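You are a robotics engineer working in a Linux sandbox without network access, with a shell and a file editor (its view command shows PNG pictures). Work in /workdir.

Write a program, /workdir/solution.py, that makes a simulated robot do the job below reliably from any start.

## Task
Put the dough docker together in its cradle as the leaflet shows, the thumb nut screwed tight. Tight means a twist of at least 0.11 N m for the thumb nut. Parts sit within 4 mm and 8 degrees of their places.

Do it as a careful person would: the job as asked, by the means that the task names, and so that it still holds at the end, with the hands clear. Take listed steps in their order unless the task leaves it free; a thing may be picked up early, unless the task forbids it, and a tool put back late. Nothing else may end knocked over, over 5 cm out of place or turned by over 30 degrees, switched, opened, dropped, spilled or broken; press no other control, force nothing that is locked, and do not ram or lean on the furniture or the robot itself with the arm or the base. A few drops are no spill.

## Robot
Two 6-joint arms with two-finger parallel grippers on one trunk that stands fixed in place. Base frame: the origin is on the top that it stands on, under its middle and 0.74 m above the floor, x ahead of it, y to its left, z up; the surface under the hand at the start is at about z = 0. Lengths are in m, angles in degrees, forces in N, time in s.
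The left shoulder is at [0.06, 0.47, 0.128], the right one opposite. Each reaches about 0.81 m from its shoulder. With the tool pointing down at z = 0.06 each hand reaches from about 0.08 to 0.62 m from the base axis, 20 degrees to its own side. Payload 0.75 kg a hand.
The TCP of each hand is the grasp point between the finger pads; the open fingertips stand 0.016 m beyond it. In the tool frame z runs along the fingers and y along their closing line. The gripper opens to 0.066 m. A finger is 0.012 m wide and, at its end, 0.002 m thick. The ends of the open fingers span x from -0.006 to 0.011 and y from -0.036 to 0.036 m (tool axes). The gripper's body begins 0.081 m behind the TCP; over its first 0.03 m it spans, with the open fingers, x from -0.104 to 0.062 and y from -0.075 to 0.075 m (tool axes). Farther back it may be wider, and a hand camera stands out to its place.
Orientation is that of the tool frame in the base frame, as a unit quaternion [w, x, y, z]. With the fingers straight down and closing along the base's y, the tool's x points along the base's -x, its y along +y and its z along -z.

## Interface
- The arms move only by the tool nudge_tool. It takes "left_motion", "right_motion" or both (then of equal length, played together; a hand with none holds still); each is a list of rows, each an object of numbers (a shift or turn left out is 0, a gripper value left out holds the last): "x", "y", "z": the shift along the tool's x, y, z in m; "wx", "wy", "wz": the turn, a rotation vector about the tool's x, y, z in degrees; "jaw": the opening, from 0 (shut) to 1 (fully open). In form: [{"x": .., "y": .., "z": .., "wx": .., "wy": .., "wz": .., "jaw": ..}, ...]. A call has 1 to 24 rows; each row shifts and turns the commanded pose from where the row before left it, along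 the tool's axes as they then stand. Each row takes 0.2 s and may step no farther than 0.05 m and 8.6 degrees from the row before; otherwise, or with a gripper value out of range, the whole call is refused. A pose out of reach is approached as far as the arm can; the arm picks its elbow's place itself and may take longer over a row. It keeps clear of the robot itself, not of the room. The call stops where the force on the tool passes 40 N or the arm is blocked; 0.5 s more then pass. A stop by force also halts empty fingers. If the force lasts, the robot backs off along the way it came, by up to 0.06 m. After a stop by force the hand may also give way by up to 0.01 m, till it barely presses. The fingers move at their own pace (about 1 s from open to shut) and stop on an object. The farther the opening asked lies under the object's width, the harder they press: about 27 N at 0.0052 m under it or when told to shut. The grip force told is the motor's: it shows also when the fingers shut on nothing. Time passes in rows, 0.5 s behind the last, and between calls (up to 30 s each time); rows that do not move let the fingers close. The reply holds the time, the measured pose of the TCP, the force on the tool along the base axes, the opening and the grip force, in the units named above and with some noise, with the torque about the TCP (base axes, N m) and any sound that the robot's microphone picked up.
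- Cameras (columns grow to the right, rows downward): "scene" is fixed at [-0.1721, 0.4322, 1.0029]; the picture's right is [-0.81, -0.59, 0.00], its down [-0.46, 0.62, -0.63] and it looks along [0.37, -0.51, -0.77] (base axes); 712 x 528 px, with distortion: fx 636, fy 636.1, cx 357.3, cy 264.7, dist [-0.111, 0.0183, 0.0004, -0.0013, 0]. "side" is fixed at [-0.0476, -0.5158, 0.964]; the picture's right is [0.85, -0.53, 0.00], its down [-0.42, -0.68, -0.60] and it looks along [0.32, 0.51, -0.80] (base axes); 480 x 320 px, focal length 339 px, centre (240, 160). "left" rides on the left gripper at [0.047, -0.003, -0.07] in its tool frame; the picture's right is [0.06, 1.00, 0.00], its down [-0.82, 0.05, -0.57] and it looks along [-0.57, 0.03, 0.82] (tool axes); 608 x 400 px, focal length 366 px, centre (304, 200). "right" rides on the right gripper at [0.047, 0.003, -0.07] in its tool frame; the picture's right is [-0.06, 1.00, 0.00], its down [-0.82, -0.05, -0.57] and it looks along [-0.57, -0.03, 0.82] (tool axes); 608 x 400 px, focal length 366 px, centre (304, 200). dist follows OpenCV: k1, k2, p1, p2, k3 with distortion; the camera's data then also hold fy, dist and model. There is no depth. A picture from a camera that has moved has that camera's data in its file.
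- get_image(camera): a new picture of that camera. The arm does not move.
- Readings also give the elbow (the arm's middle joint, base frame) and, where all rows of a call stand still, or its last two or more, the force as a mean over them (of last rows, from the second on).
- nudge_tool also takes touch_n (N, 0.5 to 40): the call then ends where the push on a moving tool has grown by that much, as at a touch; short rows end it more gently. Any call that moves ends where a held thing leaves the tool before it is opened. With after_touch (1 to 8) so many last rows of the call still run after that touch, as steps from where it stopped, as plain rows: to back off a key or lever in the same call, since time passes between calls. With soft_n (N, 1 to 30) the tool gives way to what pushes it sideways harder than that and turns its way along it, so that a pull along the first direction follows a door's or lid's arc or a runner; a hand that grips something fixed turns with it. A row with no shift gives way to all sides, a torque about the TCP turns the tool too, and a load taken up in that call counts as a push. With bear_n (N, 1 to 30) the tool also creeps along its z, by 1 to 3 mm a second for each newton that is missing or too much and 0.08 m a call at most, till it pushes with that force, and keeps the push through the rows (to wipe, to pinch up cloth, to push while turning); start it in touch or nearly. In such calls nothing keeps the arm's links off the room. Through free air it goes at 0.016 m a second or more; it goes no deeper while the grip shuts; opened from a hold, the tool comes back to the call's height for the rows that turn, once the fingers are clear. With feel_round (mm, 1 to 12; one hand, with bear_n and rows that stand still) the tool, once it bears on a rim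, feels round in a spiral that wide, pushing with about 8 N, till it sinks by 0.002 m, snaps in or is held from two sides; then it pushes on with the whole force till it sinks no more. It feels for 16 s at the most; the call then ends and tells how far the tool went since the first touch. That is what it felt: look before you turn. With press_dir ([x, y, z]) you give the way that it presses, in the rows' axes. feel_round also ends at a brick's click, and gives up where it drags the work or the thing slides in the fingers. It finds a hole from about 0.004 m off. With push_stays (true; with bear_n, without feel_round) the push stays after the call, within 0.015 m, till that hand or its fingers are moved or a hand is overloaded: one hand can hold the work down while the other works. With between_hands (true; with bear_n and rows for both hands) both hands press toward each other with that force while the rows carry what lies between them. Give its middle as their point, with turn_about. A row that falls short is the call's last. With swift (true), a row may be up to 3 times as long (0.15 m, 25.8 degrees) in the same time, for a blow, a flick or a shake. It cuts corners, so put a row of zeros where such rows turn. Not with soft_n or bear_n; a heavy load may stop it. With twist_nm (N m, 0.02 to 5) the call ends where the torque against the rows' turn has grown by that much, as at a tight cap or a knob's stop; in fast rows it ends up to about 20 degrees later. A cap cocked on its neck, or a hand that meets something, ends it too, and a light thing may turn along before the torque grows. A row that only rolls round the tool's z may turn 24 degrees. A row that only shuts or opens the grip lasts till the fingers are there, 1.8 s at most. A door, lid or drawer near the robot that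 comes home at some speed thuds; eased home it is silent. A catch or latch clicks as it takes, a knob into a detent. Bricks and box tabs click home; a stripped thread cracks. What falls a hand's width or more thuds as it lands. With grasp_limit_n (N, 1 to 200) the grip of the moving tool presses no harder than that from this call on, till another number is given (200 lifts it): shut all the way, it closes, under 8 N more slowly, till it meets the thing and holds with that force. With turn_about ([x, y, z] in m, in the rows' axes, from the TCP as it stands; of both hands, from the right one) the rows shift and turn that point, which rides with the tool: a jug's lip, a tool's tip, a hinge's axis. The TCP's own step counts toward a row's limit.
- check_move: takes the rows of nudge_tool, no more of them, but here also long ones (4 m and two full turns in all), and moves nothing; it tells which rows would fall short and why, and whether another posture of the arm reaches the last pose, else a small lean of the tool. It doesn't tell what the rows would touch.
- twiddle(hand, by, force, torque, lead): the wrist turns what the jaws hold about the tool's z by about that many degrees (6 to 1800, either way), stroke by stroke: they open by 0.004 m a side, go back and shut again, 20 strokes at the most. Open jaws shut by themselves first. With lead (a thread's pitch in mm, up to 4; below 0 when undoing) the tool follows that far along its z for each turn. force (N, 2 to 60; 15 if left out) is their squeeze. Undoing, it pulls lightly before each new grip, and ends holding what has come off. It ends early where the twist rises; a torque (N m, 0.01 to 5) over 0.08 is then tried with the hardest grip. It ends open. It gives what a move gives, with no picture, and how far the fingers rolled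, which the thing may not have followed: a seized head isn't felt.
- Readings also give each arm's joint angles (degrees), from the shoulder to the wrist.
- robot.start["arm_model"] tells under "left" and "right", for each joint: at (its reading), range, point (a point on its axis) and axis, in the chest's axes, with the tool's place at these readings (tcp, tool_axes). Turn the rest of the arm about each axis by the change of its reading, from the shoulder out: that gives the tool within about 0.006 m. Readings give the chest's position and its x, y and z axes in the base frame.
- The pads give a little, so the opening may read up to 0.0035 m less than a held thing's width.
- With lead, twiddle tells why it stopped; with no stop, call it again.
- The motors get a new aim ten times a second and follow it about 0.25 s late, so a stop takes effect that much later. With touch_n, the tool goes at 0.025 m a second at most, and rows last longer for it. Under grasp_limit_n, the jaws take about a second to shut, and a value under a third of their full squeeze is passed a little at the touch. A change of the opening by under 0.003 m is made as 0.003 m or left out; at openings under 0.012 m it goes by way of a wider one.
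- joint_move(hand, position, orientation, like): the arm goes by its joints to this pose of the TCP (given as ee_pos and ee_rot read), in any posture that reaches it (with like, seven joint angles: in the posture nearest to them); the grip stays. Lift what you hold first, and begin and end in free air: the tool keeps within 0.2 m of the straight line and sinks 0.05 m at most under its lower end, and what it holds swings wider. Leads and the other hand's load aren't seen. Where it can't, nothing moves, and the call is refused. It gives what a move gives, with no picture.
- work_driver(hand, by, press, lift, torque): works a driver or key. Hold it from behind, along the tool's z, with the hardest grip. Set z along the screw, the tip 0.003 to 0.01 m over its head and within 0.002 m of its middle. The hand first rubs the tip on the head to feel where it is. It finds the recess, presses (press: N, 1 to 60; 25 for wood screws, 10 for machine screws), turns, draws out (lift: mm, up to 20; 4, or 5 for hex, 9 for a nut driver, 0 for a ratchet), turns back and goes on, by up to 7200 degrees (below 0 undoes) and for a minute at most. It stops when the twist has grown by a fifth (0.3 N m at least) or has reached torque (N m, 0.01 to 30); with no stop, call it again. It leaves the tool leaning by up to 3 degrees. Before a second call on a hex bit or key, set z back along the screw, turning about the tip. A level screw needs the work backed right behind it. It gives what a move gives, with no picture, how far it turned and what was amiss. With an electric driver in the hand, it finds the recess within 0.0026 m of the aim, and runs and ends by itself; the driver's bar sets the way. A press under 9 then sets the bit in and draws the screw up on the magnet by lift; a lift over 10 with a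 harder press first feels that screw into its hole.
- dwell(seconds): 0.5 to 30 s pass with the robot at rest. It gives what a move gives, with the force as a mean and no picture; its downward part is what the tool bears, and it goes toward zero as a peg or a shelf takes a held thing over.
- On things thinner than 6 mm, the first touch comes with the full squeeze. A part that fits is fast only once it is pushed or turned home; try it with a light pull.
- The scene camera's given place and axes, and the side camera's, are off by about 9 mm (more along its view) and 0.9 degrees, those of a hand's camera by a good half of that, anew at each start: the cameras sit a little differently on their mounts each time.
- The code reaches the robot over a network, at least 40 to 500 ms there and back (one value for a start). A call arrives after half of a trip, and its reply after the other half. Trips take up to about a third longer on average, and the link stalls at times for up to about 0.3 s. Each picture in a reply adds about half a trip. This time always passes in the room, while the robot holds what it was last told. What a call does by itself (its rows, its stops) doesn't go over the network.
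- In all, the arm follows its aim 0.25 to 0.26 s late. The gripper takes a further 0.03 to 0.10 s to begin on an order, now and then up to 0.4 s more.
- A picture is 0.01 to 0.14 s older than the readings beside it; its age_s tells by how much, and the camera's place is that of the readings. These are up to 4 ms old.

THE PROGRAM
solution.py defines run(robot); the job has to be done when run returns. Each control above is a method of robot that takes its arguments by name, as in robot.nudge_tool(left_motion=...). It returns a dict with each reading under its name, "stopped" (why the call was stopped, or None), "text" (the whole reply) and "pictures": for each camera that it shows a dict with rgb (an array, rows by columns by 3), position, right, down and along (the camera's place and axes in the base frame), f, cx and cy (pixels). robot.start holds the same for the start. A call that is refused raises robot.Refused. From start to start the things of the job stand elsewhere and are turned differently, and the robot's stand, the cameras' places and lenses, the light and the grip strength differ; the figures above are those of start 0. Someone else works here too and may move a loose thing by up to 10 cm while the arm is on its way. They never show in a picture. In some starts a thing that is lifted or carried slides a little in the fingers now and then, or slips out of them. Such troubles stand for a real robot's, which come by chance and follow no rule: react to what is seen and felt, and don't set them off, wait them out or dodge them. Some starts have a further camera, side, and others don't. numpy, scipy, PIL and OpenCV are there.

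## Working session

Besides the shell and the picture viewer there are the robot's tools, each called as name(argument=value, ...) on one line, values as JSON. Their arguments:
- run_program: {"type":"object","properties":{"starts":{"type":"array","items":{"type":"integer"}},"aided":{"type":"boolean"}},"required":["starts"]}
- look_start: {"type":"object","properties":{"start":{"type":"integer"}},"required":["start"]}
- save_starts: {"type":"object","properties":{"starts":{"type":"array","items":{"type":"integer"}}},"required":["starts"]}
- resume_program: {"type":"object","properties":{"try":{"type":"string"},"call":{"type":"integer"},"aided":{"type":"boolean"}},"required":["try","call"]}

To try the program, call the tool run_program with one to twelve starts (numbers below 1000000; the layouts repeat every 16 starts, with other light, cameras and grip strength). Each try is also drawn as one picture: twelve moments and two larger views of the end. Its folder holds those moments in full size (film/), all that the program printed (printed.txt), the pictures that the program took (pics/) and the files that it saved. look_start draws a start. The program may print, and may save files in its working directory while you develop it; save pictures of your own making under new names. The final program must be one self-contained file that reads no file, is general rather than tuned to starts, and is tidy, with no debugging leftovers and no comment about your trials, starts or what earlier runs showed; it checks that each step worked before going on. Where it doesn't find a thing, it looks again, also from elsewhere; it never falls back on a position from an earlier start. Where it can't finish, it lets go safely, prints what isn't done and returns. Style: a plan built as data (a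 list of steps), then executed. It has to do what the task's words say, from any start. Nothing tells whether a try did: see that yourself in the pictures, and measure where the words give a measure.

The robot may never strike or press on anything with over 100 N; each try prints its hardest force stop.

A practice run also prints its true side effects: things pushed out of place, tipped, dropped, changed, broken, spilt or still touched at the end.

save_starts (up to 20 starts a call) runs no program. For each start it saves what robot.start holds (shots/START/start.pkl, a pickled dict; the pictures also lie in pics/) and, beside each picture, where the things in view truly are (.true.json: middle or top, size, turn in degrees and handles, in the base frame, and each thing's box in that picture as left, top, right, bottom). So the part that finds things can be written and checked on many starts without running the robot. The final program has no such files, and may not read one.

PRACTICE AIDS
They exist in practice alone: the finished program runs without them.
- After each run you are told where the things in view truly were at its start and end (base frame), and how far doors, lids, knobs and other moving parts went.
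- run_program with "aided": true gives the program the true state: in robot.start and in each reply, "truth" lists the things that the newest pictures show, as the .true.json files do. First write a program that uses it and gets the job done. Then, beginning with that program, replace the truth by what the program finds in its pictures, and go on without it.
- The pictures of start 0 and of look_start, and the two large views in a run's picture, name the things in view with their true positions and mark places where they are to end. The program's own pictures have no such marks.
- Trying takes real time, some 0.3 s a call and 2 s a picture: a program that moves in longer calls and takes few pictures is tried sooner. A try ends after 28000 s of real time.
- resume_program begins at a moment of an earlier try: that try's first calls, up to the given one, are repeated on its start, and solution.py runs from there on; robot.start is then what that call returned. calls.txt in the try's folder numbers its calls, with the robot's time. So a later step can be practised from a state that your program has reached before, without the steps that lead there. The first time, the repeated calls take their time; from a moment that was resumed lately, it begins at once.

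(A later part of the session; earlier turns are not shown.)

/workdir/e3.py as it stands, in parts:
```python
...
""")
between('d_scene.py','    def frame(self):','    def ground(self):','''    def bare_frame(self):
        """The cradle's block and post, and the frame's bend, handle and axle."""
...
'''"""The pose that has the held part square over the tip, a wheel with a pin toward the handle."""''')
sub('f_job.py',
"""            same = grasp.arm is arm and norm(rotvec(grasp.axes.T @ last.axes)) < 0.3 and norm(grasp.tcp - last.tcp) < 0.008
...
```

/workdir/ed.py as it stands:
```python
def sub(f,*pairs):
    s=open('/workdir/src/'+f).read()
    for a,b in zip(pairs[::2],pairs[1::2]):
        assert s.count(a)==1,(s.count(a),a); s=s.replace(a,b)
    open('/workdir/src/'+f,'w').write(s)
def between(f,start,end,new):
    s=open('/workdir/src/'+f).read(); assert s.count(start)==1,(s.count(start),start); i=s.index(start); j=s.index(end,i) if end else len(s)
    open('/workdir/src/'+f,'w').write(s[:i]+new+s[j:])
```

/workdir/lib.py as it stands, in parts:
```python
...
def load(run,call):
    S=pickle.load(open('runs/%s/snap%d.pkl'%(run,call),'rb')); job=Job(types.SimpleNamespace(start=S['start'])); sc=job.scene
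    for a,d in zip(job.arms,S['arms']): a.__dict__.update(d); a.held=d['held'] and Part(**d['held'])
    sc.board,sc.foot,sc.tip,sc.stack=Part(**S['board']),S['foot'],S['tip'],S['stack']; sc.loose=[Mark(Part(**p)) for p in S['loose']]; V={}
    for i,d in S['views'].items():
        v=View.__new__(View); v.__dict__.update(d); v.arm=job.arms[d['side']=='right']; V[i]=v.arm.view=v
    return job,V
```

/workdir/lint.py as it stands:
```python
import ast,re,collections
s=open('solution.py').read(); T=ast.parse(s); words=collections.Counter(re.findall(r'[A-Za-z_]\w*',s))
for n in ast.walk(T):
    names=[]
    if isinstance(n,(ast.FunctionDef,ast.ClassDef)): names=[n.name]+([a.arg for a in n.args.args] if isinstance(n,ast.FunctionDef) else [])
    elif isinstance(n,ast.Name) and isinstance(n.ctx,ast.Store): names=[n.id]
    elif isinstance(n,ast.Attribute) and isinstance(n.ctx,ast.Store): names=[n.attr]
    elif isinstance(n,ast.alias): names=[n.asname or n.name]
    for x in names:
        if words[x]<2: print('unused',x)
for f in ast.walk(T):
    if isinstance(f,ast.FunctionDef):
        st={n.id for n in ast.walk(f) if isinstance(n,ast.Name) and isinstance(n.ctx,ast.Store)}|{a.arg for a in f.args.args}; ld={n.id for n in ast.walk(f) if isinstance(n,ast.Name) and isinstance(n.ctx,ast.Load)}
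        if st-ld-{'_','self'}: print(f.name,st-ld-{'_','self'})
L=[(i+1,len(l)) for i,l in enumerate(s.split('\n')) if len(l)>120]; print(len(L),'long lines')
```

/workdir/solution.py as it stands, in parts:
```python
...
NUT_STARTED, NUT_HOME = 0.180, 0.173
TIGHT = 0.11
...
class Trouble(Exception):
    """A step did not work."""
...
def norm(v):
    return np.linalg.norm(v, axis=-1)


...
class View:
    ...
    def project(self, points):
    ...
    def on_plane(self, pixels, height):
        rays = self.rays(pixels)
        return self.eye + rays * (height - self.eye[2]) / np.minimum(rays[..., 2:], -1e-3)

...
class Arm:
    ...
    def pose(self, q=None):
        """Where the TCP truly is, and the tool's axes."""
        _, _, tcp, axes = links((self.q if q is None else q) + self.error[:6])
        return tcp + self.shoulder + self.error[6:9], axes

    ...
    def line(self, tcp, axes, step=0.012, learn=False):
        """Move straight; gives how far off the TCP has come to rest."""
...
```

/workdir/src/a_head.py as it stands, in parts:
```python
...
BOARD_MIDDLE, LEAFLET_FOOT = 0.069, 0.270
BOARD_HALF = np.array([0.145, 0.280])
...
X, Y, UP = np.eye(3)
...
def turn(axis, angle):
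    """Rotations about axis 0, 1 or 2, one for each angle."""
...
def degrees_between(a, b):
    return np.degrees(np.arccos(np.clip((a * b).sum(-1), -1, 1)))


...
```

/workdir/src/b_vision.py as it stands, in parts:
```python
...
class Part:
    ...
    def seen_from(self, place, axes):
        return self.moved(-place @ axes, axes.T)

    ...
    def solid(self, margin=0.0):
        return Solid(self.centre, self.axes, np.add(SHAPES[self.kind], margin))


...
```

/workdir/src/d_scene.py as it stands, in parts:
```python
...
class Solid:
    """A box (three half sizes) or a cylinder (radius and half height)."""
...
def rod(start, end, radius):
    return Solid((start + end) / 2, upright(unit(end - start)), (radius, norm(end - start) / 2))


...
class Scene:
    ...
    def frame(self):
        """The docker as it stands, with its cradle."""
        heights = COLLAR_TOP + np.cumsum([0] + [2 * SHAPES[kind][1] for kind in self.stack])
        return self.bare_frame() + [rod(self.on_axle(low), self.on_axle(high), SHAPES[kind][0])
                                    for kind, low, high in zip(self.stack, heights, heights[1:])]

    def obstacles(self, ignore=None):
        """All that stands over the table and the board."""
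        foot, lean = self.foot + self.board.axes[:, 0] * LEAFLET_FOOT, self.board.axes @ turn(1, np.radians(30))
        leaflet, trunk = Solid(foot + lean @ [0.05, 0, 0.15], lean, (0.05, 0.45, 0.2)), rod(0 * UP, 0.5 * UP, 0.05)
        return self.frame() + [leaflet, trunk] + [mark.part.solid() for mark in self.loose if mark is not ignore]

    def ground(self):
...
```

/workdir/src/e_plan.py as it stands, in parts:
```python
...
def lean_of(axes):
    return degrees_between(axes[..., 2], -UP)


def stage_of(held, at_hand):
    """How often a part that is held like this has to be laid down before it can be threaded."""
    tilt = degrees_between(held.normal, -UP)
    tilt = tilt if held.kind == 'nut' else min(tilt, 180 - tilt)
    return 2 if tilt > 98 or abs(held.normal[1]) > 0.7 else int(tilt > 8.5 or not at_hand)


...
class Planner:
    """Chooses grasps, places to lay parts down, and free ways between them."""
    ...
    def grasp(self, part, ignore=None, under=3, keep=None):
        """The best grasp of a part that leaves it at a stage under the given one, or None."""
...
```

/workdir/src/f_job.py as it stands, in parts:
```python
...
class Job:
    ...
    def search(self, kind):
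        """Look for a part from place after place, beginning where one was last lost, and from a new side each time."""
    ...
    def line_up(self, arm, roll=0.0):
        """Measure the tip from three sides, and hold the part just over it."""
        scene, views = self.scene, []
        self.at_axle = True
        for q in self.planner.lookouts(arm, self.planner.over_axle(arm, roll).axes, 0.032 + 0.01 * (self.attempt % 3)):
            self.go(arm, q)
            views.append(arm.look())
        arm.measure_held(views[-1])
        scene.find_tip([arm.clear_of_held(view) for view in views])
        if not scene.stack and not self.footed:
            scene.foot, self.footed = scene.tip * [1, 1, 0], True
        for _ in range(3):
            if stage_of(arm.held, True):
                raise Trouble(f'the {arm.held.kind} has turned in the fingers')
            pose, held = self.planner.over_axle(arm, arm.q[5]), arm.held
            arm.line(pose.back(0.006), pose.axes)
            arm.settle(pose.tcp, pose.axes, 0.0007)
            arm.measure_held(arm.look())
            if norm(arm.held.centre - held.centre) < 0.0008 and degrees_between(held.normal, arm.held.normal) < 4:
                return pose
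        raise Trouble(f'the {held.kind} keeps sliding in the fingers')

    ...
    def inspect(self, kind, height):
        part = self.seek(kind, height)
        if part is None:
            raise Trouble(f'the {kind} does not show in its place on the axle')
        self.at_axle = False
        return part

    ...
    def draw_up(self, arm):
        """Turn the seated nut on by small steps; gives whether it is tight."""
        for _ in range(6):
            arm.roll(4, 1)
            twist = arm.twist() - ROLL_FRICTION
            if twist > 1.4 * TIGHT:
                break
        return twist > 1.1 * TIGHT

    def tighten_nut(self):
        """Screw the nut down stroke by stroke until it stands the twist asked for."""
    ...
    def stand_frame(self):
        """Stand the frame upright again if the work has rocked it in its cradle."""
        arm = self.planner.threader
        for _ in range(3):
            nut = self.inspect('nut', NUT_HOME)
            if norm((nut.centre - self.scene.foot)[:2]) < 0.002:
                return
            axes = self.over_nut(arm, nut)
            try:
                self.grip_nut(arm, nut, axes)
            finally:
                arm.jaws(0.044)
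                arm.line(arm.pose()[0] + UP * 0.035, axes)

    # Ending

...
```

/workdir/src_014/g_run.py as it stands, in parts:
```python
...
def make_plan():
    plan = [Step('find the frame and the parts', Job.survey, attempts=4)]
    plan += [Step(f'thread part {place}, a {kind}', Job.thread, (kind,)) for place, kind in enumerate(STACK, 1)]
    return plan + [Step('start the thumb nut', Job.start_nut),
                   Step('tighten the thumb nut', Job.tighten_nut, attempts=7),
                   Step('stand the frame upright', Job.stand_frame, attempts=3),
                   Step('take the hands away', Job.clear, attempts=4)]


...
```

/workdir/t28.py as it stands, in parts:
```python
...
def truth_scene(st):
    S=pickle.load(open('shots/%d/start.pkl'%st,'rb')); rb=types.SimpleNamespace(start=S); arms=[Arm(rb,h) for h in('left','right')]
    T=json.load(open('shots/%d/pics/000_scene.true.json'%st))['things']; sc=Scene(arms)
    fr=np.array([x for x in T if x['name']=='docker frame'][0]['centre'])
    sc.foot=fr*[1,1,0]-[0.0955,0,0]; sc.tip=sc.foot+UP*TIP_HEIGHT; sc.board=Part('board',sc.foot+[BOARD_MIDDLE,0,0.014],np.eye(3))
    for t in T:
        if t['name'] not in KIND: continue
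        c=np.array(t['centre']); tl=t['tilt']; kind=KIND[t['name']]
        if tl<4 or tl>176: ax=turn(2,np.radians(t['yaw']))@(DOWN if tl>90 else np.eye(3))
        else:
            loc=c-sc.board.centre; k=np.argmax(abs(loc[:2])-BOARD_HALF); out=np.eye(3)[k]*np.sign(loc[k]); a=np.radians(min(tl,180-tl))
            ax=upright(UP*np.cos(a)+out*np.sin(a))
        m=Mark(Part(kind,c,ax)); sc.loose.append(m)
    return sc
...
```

```bash
cd /workdir && export OMP_NUM_THREADS=1 OPENBLAS_NUM_THREADS=1 && cp -r src src_015 && python - <<'E'
from ed import *
sub('d_scene.py','''    def obstacles(self, ignore=None):''','''    def surroundings(self):
        """The leaflet, the robot's trunk, and whatever may lie beyond the board's ends and the parts there."""
        board = self.board
        foot, lean = self.foot + board.axes[:, 0] * LEAFLET_FOOT, board.axes @ turn(1, np.radians(30))
        solids = [Solid(foot + lean @ [0.05, 0, 0.15], lean, (0.05, 0.45, 0.2)), rod(0 * UP, 0.5 * UP, 0.05)]
        for way in (board.axes[:, 1], -board.axes[:, 1]):
            end = max([BOARD_HALF[1]] + [(mark.part.centre - board.centre) @ way for mark in self.marks])
            solids.append(Solid(board.centre + way * (end + 0.21), board.axes, (0.2, 0.15, 0.045)))
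        return solids

    def obstacles(self, ignore=None):''',
"""        foot, lean = self.foot + self.board.axes[:, 0] * LEAFLET_FOOT, self.board.axes @ turn(1, np.radians(30))
        leaflet, trunk = Solid(foot + lean @ [0.05, 0, 0.15], lean, (0.05, 0.45, 0.2)), rod(0 * UP, 0.5 * UP, 0.05)
        return self.frame() + [leaflet, trunk] + [mark.part.solid() for mark in self.loose if mark is not ignore]
""","""        return self.frame() + self.surroundings() + [mark.part.solid() for mark in self.loose if mark is not ignore]
""")
E
sed -i 's/m=Mark(Part(kind,c,ax)); sc.loose.append(m)/m=Mark(Part(kind,c,ax)); sc.loose.append(m); sc.marks.append(m)/' t28.py; python t30.py; cat > t53.py <<'E'
from t28 import *
for st in range(16):
    sc=truth_scene(st); pl=Planner(sc)
    for m in sc.loose:
        if abs(m.part.centre[1]-sc.foot[1])>0.25:
            g=pl.grasp(m.part,m); h=m.part.seen_from(g.tcp,g.axes)
            print(st,m.part.kind,m.part.centre,'tilt %d'%degrees_between(m.part.normal,UP),g.arm.side,'cost %.2f lean %d stage %d'%(g.cost,lean_of(g.axes),stage_of(h,True)))
E
python t53.py
```

```text
layout 0 16 grasps 4.1 s
layout 1 20 grasps 6.6 s
layout 2 19 grasps 12.1 s
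    spacer [ 0.531 -0.045  0.005] left cost 4.74 stage 1 lean 35
layout 3 16 grasps 11.0 s
    spacer [ 0.153 -0.071  0.01 ] right cost 4.96 stage 1 lean 14
      landing spacer [ 0.153 -0.071  0.01 ] 0.2 s cost 2.41 lean 53
    bush [ 0.374 -0.184  0.019] right cost 3.36 stage 0 lean 4
    nut [ 0.465 -0.192  0.014] right cost 4.81 stage 1 lean 10
      landing nut [ 0.465 -0.192  0.014] 0.1 s cost 3.25 lean 36
layout 4 20 grasps 12.0 s
layout 5 19 grasps 11.9 s
    spacer [0.296 0.017 0.019] right cost 2.82 stage 0 lean 4
layout 6 18 grasps 10.2 s
    spacer [0.343 0.003 0.019] right cost 1.78 stage 0 lean 4
layout 7 19 grasps 19.2 s
    spacer [0.288 0.023 0.019] right cost 2.67 stage 0 lean 4
    bush [ 0.422 -0.087  0.019] right cost 2.47 stage 0 lean 4
layout 8 19 grasps 9.3 s
layout 9 16 grasps 3.6 s
layout 10 20 grasps 14.6 s
    spacer [0.391 0.022 0.019] right cost 1.68 stage 0 lean 4
layout 11 19 grasps 9.2 s
layout 12 18 grasps 8.9 s
layout 13 21 grasps 9.7 s
layout 14 18 grasps 5.2 s
layout 15 23 grasps 16.3 s
1 wheel [0.232 0.219 0.019] tilt 0 left cost 2.52 lean 0 stage 0
1 spacer [ 0.463 -0.34   0.005] tilt 0 right cost 0.14 lean 0 stage 0
1 spacer [0.309 0.239 0.019] tilt 0 left cost 2.51 lean 0 stage 0
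1 wheel [ 0.23  -0.324  0.018] tilt 35 right cost 3.55 lean 25 stage 1
2 wheel [ 0.239 -0.393  0.01 ] tilt 17 right cost 1.15 lean 12 stage 0
4 spacer [ 0.434 -0.329  0.011] tilt 50 right cost 3.62 lean 21 stage 1
4 wheel [ 0.344 -0.345  0.009] tilt 14 right cost 0.68 lean 10 stage 0
5 wheel [ 0.341 -0.337  0.012] tilt 22 right cost 3.31 lean 9 stage 1
6 wheel [0.214 0.247 0.016] tilt 29 left cost 3.43 lean 11 stage 1
6 wheel [ 0.38  -0.349  0.005] tilt 0 right cost 0.15 lean 0 stage 0
7 wheel [0.204 0.235 0.016] tilt 32 left cost 3.38 lean 32 stage 0
7 wheel [ 0.244 -0.343  0.01 ] tilt 17 right cost 1.18 lean 12 stage 0
9 spacer [0.287 0.174 0.005] tilt 180 left cost 2.50 lean 0 stage 0
10 wheel [0.226 0.215 0.019] tilt 0 left cost 2.52 lean 0 stage 0
10 spacer [ 0.419 -0.333  0.005] tilt 0 right cost 0.32 lean 0 stage 0
10 wheel [ 0.198 -0.319  0.014] tilt 25 right cost 0.85 lean 21 stage 0
11 wheel [ 0.254 -0.251  0.019] tilt 0 right cost 2.52 lean 0 stage 0
12 spacer [0.244 0.138 0.019] tilt 0 left cost 2.51 lean 0 stage 0
13 spacer [0.286 0.237 0.019] tilt 0 left cost 2.50 lean 0 stage 0
14 wheel [0.222 0.175 0.019] tilt 0 left cost 2.51 lean 0 stage 0
14 wheel [ 0.211 -0.349  0.019] tilt 0 right cost 0.01 lean 0 stage 0
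15 wheel [0.305 0.228 0.019] tilt 0 left cost 2.50 lean 0 stage 0
15 wheel [ 0.382 -0.342  0.01 ] tilt 17 right cost 1.16 lean 12 stage 0
```

```bash
cd /workdir && cat > t54.py <<'E'
import glob,re,pickle,numpy as np
np.set_printoptions(precision=1,suppress=True)
for run in sorted(glob.glob('runs/01[45]_*')):
    T=open(run+'/log.txt').read().split('\n'); L=pickle.load(open(run+'/log.pkl','rb'))
    vec=lambda s:np.array([float(x) for x in s.split()])
    fr=[t for t in L[0][2]['truth'] if t['name']=='docker frame'][0]['centre']; nominal=np.array(fr[:2])*1e3-[95.5,0]
    tips=[l for l in T if ' tip ' in l and 'TROUBLE' not in l]; tip=vec(re.search(r'tip \[(.*?)\]',tips[0]).group(1))
    k=[i for i,l in enumerate(T) if 'stand_frame' in l][0]; seen=[l for l in T[k:] if 'on_stack [' in l][::2]
    print(run[5:],'foot err',tip[:2]-nominal,re.search(r'\[\((.*)\)\]',tips[0]).group(1)[-3:],'| est off',*[vec(re.search(r'on_stack \[(.*?)\]',l).group(1))[:2]-tip[:2] for l in seen],'| true off',*[vec(re.search(r'on_stack \[(.*?)\]',l).group(1))[:2]-vec(re.search(r'err\[(.*?)\]',l).group(1))[:2]-nominal for l in seen])
E
python t54.py
```

```text
014_start17 foot err [-0.6  2.3] , 0 | est off [-1.2  1.2] | true off [-0.5  3. ]
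014_start18 foot err [-2.8  0.4] , 0 | est off [0.9 5.8] [0.6 1.3] | true off [0.5 7. ] [0.5 3. ]
014_start19 foot err [-8.9 -1.8] , 0 | est off [ 0.3 -0.4] | true off [0.5 1. ]
014_start20 foot err [-3.3  0.6] , 0 | est off [-1.5 -0.1] | true off [-0.5  2. ]
014_start23 foot err [ 7.4 -0.1] , 0 | est off [-0.6  2.2] [-1.5 -0.5] | true off [-0.5  4. ] [-1.5  1. ]
014_start24 foot err [ 6.6 -0.3] , 0 | est off [-1.4  1.7] [-1.5  0.8] | true off [-0.5  3. ] [-0.5  3. ]
014_start25 foot err [2.9 0.8] , 0 | est off [-0.9 -0.9] | true off [0.5 1. ]
014_start26 foot err [1.9 3.1] , 0 | est off [-1.2  0.9] | true off [-0.5  3. ]
014_start27 foot err [0.9 1.6] , 0 | est off [-1.3  0. ] | true off [-0.5 -1. ]
014_start28 foot err [-4.4 -0.4] , 0 | est off [-1.8 -1.4] [-1.8 -2.6] [-1.5 -2.5] | true off [-0.5  1. ] [-0.5 -1. ] [-0.5 -1. ]
014_start29 foot err [-2.3  3.4] , 0 | est off [-1.5 -0.8] | true off [-0.5  1. ]
014_start30 foot err [0.8 5.3] , 0 | est off [-2.   0.6] [-1.7 -1.8] [-1.8 -2. ] | true off [-0.5  2. ] [-0.5  0. ] [-0.5  0. ]
015_start32 foot err [-2.5  2.7] , 0 | est off [-0.8  1.2] | true off [0.5 3. ]
015_start34 foot err [-2.1  1.1] , 0 | est off [-1.1  0.9] | true off [-0.5  2. ]
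015_start35 foot err [-9.  -0.7] , 0 | est off [-0.3  1.8] | true off [-0.5  3. ]
015_start36 foot err [-3.3  0. ] , 0 | est off [-1.6  2.1] [-1.7 -0.8] | true off [-0.5  3. ] [-0.5  0. ]
015_start37 foot err [1.8 0.2] , 0 | est off [-1.7 -0.7] | true off [-0.5  1. ]
015_start38 foot err [-4.4  1.7] , 0 | est off [-1.2  0.2] | true off [-0.5  2. ]
015_start39 foot err [7.4 0.9] , 0 | est off [-1.6  0.5] | true off [-1.5  2. ]
015_start42 foot err [3.  3.2] , 0 | est off [ 0.  -1.2] [-0.3 -2.1] [-0.1 -2.5] | true off [0.5 1. ] [0.5 0. ] [0.5 0. ]
015_start43 foot err [0.3 1.4] , 0 | est off [-1.3 -1.1] | true off [-0.5 -2. ]
015_start45 foot err [-2.  3.] , 0 | est off [-1.3 -1.9] [-1.3 -2.5] [-1.2 -3.4] | true off [-0.5  0. ] [-0.5 -1. ] [-0.5 -2. ]
015_start47 foot err [-2.2  0. ] , 0 | est off [-1.6  0.9] | true off [-0.5  3. ]
015_start51 foot err [-9.  -0.7] , 0 | est off [ 0.1 -0.7] | true off [0.5 1. ]
```

```bash
cd /workdir && python - <<'E'
from ed import *
sub('f_job.py',"""        for _ in range(3):
            nut = self.inspect('nut', NUT_HOME)
            if norm((nut.centre - self.scene.foot)[:2]) < 0.002:
                return
""","""        for allowed in (0.002, 0.0025, 0.003, 0.004):
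            nut = self.inspect('nut', NUT_HOME)
            nut.centre = arm.view.on_plane(arm.view.project(nut.centre), NUT_HOME)
            if norm((nut.centre - self.scene.foot)[:2]) < allowed:
                return
""","""                arm.line(arm.pose()[0] + UP * 0.035, axes)
""","""                arm.line(arm.pose()[0] + UP * 0.035, axes)
        raise Trouble('the frame does not stay upright')
""")
sub('g_run.py',"Job.stand_frame, attempts=3","Job.stand_frame, attempts=2")
E
python build.py && python lint.py && grep -nE "open\(|pickle|truth|import |debug|trial|start [0-9]" solution.py; sed -n 1,60p solution.py; tail -45 solution.py; cp solution.py clean_016.py
```

```text
1747 lines
unused run
scan {'score'}
0 long lines
6:import contextlib
7:import copy
8:import heapq
9:import itertools
10:from dataclasses import dataclass, field, replace
12:import cv2
13:import numpy as np
14:from scipy import ndimage
15:from scipy.spatial.transform import Rotation
"""Assemble the dough docker: thread the parts on its axle in the leaflet's order, then screw the nut tight.

The arms calibrate themselves on the loose parts, look closely before every grasp, and
measure the held part and the axle's tip in the same pictures before every threading.
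"""
import contextlib
import copy
import heapq
import itertools
from dataclasses import dataclass, field, replace

import cv2
import numpy as np
from scipy import ndimage
from scipy.spatial.transform import Rotation

# Parts, as (radius, half height): their bodies, and their edges as they show in pictures.
SHAPES = {'bush': (0.012, 0.005), 'spacer': (0.010, 0.005), 'wheel': (0.028, 0.005), 'nut': (0.014, 0.0085)}
RIMS = {'bush': (0.0121, 0.005), 'spacer': (0.0102, 0.005), 'nut': (0.0133, 0.0081)}
HUB, MOUTH = 0.018, 0.0054
STACK = ['bush'] + ['wheel', 'spacer'] * 5 + ['wheel', 'bush']

# The work: heights over the table, and places along the frame from the axle toward the handle.
BOARD_TOP, COLLAR_TOP, HANDLE_HEIGHT, TIP_HEIGHT = 0.014, 0.033, 0.096, 0.176
BOARD_MIDDLE, LEAFLET_FOOT = 0.069, 0.270
BOARD_HALF = np.array([0.145, 0.280])
AXLE_RADIUS, THREAD_LENGTH = 0.004, 0.012
NUT_STARTED, NUT_HOME = 0.180, 0.173
TIGHT = 0.11

# The robot.
SHOULDER = np.array([0.06, 0.47, 0.128])
UPPER_ARM, ELBOW_BEND, FOREARM, HAND = 0.30585, np.arctan2(0.05955, 0.3), 0.3, 0.1998
CAMERA_PLACE = np.array([0.0473, -0.0029, -0.0707])
CAMERA_AXES = np.array([[0.0597, 0.9982, 0], [-0.8164, 0.0487, -0.5755], [-0.5744, 0.0344, 0.8179]]).T
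JOINT_LOW = np.radians([-150, -98, 24, -100, 12, -165])
JOINT_HIGH = np.radians([150, 66, 172, 100, 122, 165])
# How far each joint trails its command while it moves, and the torque that the last one's friction takes.
FRICTION, ROLL_FRICTION = np.radians([0.31, 0.68, 0.5, 0.12, 0.15, 0.3]), 0.05
# Where the last joint begins a stroke on the nut, and the stroke's length in degrees.
WOUND_BACK, STROKE = np.radians(-148), 288
OPENING, FINGERTIP, PAD_X = 0.066, 0.016, 0.0036
# Points whose hull covers a finger in its camera's pictures, from the middle of the shut grip.
FINGER = np.array([[9, 0, 16], [-1.4, 0, 16], [7.6, 3, 16], [-23.4, 5.4, -44], [18, 11, -24], [11, 50, -43]]) / 1000
# How far the readings may be off: the joints' zeros, the shoulder's place, the camera's turn.
ERROR_SPREAD = np.r_[np.radians([1, 0.5, 0.5, 2.5, 2, 2]), 0.005, 0.004, 0.003, np.radians([0.35] * 3)]

# Distances at which the hand stops to look, lifts to, and waits over the tip.
STANDOFF, NEAR, LIFT, HOVER = 0.045, 0.018, 0.03, 0.004
# Where the right hand first looks from (x, y, yaw, lean); the left one mirrors it.
SURVEY = [(0.3, -0.08, 50, 15), (0.3, -0.15, -20, 0), (0.22, -0.05, -60, 0), (0.15, -0.12, 25, -10),
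          (0.2, -0.3, 50, -10), (0.3, -0.25, 70, -10), (0.4, -0.25, 115, 0)]
SURVEY_HEIGHT = 0.245
# The sides from which one search after another looks, best first.
SEARCH_YAWS = [(0, 60, -60), (90, -90, 140), (-90, -140, 30), (45, -45, 180), (-30, 120, -120)]

X, Y, UP = np.eye(3)
FLANGE = np.column_stack([-UP, Y, X])
DOWN = np.diag([-1.0, 1.0, -1.0])
STILL = {'x': 0.0}
            else:
                self.go(arm, arm.home)


# ---------------------------------------------------------------- the plan

@dataclass
class Step:
    name: str
    skill: object
    arguments: tuple = ()
    attempts: int = 14


def make_plan():
    plan = [Step('find the frame and the parts', Job.survey, attempts=4)]
    plan += [Step(f'thread part {place}, a {kind}', Job.thread, (kind,)) for place, kind in enumerate(STACK, 1)]
    return plan + [Step('start the thumb nut', Job.start_nut),
                   Step('tighten the thumb nut', Job.tighten_nut, attempts=7),
                   Step('stand the frame upright', Job.stand_frame, attempts=2),
                   Step('take the hands away', Job.clear, attempts=4)]


def perform(job, step, refused):
    """Attempt a step until it has worked; gives whether it has."""
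    for attempt in range(step.attempts):
        job.attempt = attempt
        try:
            if attempt:
                job.recover()
            step.skill(job, *step.arguments)
            return True
        except (Trouble, refused) as trouble:
            print(f'{step.name}: {trouble}')
    return False


def run(robot):
    job, plan = Job(robot), make_plan()
    for index, step in enumerate(plan):
        if not perform(job, step, robot.Refused):
            print('Not done:', '; '.join(step.name for step in plan[index:]))
            perform(job, plan[-1], robot.Refused)
            return
    print('The dough docker is assembled.')
```

```bash
cd /workdir && python - <<'E'
from ed import *
sub('f_job.py',"""                break
        return twist > 1.1 * TIGHT
""","""                break
        if twist < 1.1 * TIGHT:
            return False
        print(f'The thumb nut stands a twist of {twist:.2f} N m.')
        return True
""")
E
python build.py && python lint.py && cp solution.py clean_016.py && grep -n -A14 'def draw_up' solution.py
```

```text
1750 lines
unused run
scan {'score'}
0 long lines
1625:    def draw_up(self, arm):
1626-        """Turn the seated nut on by small steps; gives whether it is tight."""
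1627-        for _ in range(6):
1628-            arm.roll(4, 1)
1629-            twist = arm.twist() - ROLL_FRICTION
1630-            if twist > 1.4 * TIGHT:
1631-                break
1632-        if twist < 1.1 * TIGHT:
1633-            return False
1634-        print(f'The thumb nut stands a twist of {twist:.2f} N m.')
1635-        return True
1636-
1637-    def tighten_nut(self):
1638-        """Screw the nut down stroke by stroke until it stands the twist asked for."""
1639-        arm = self.planner.threader
```

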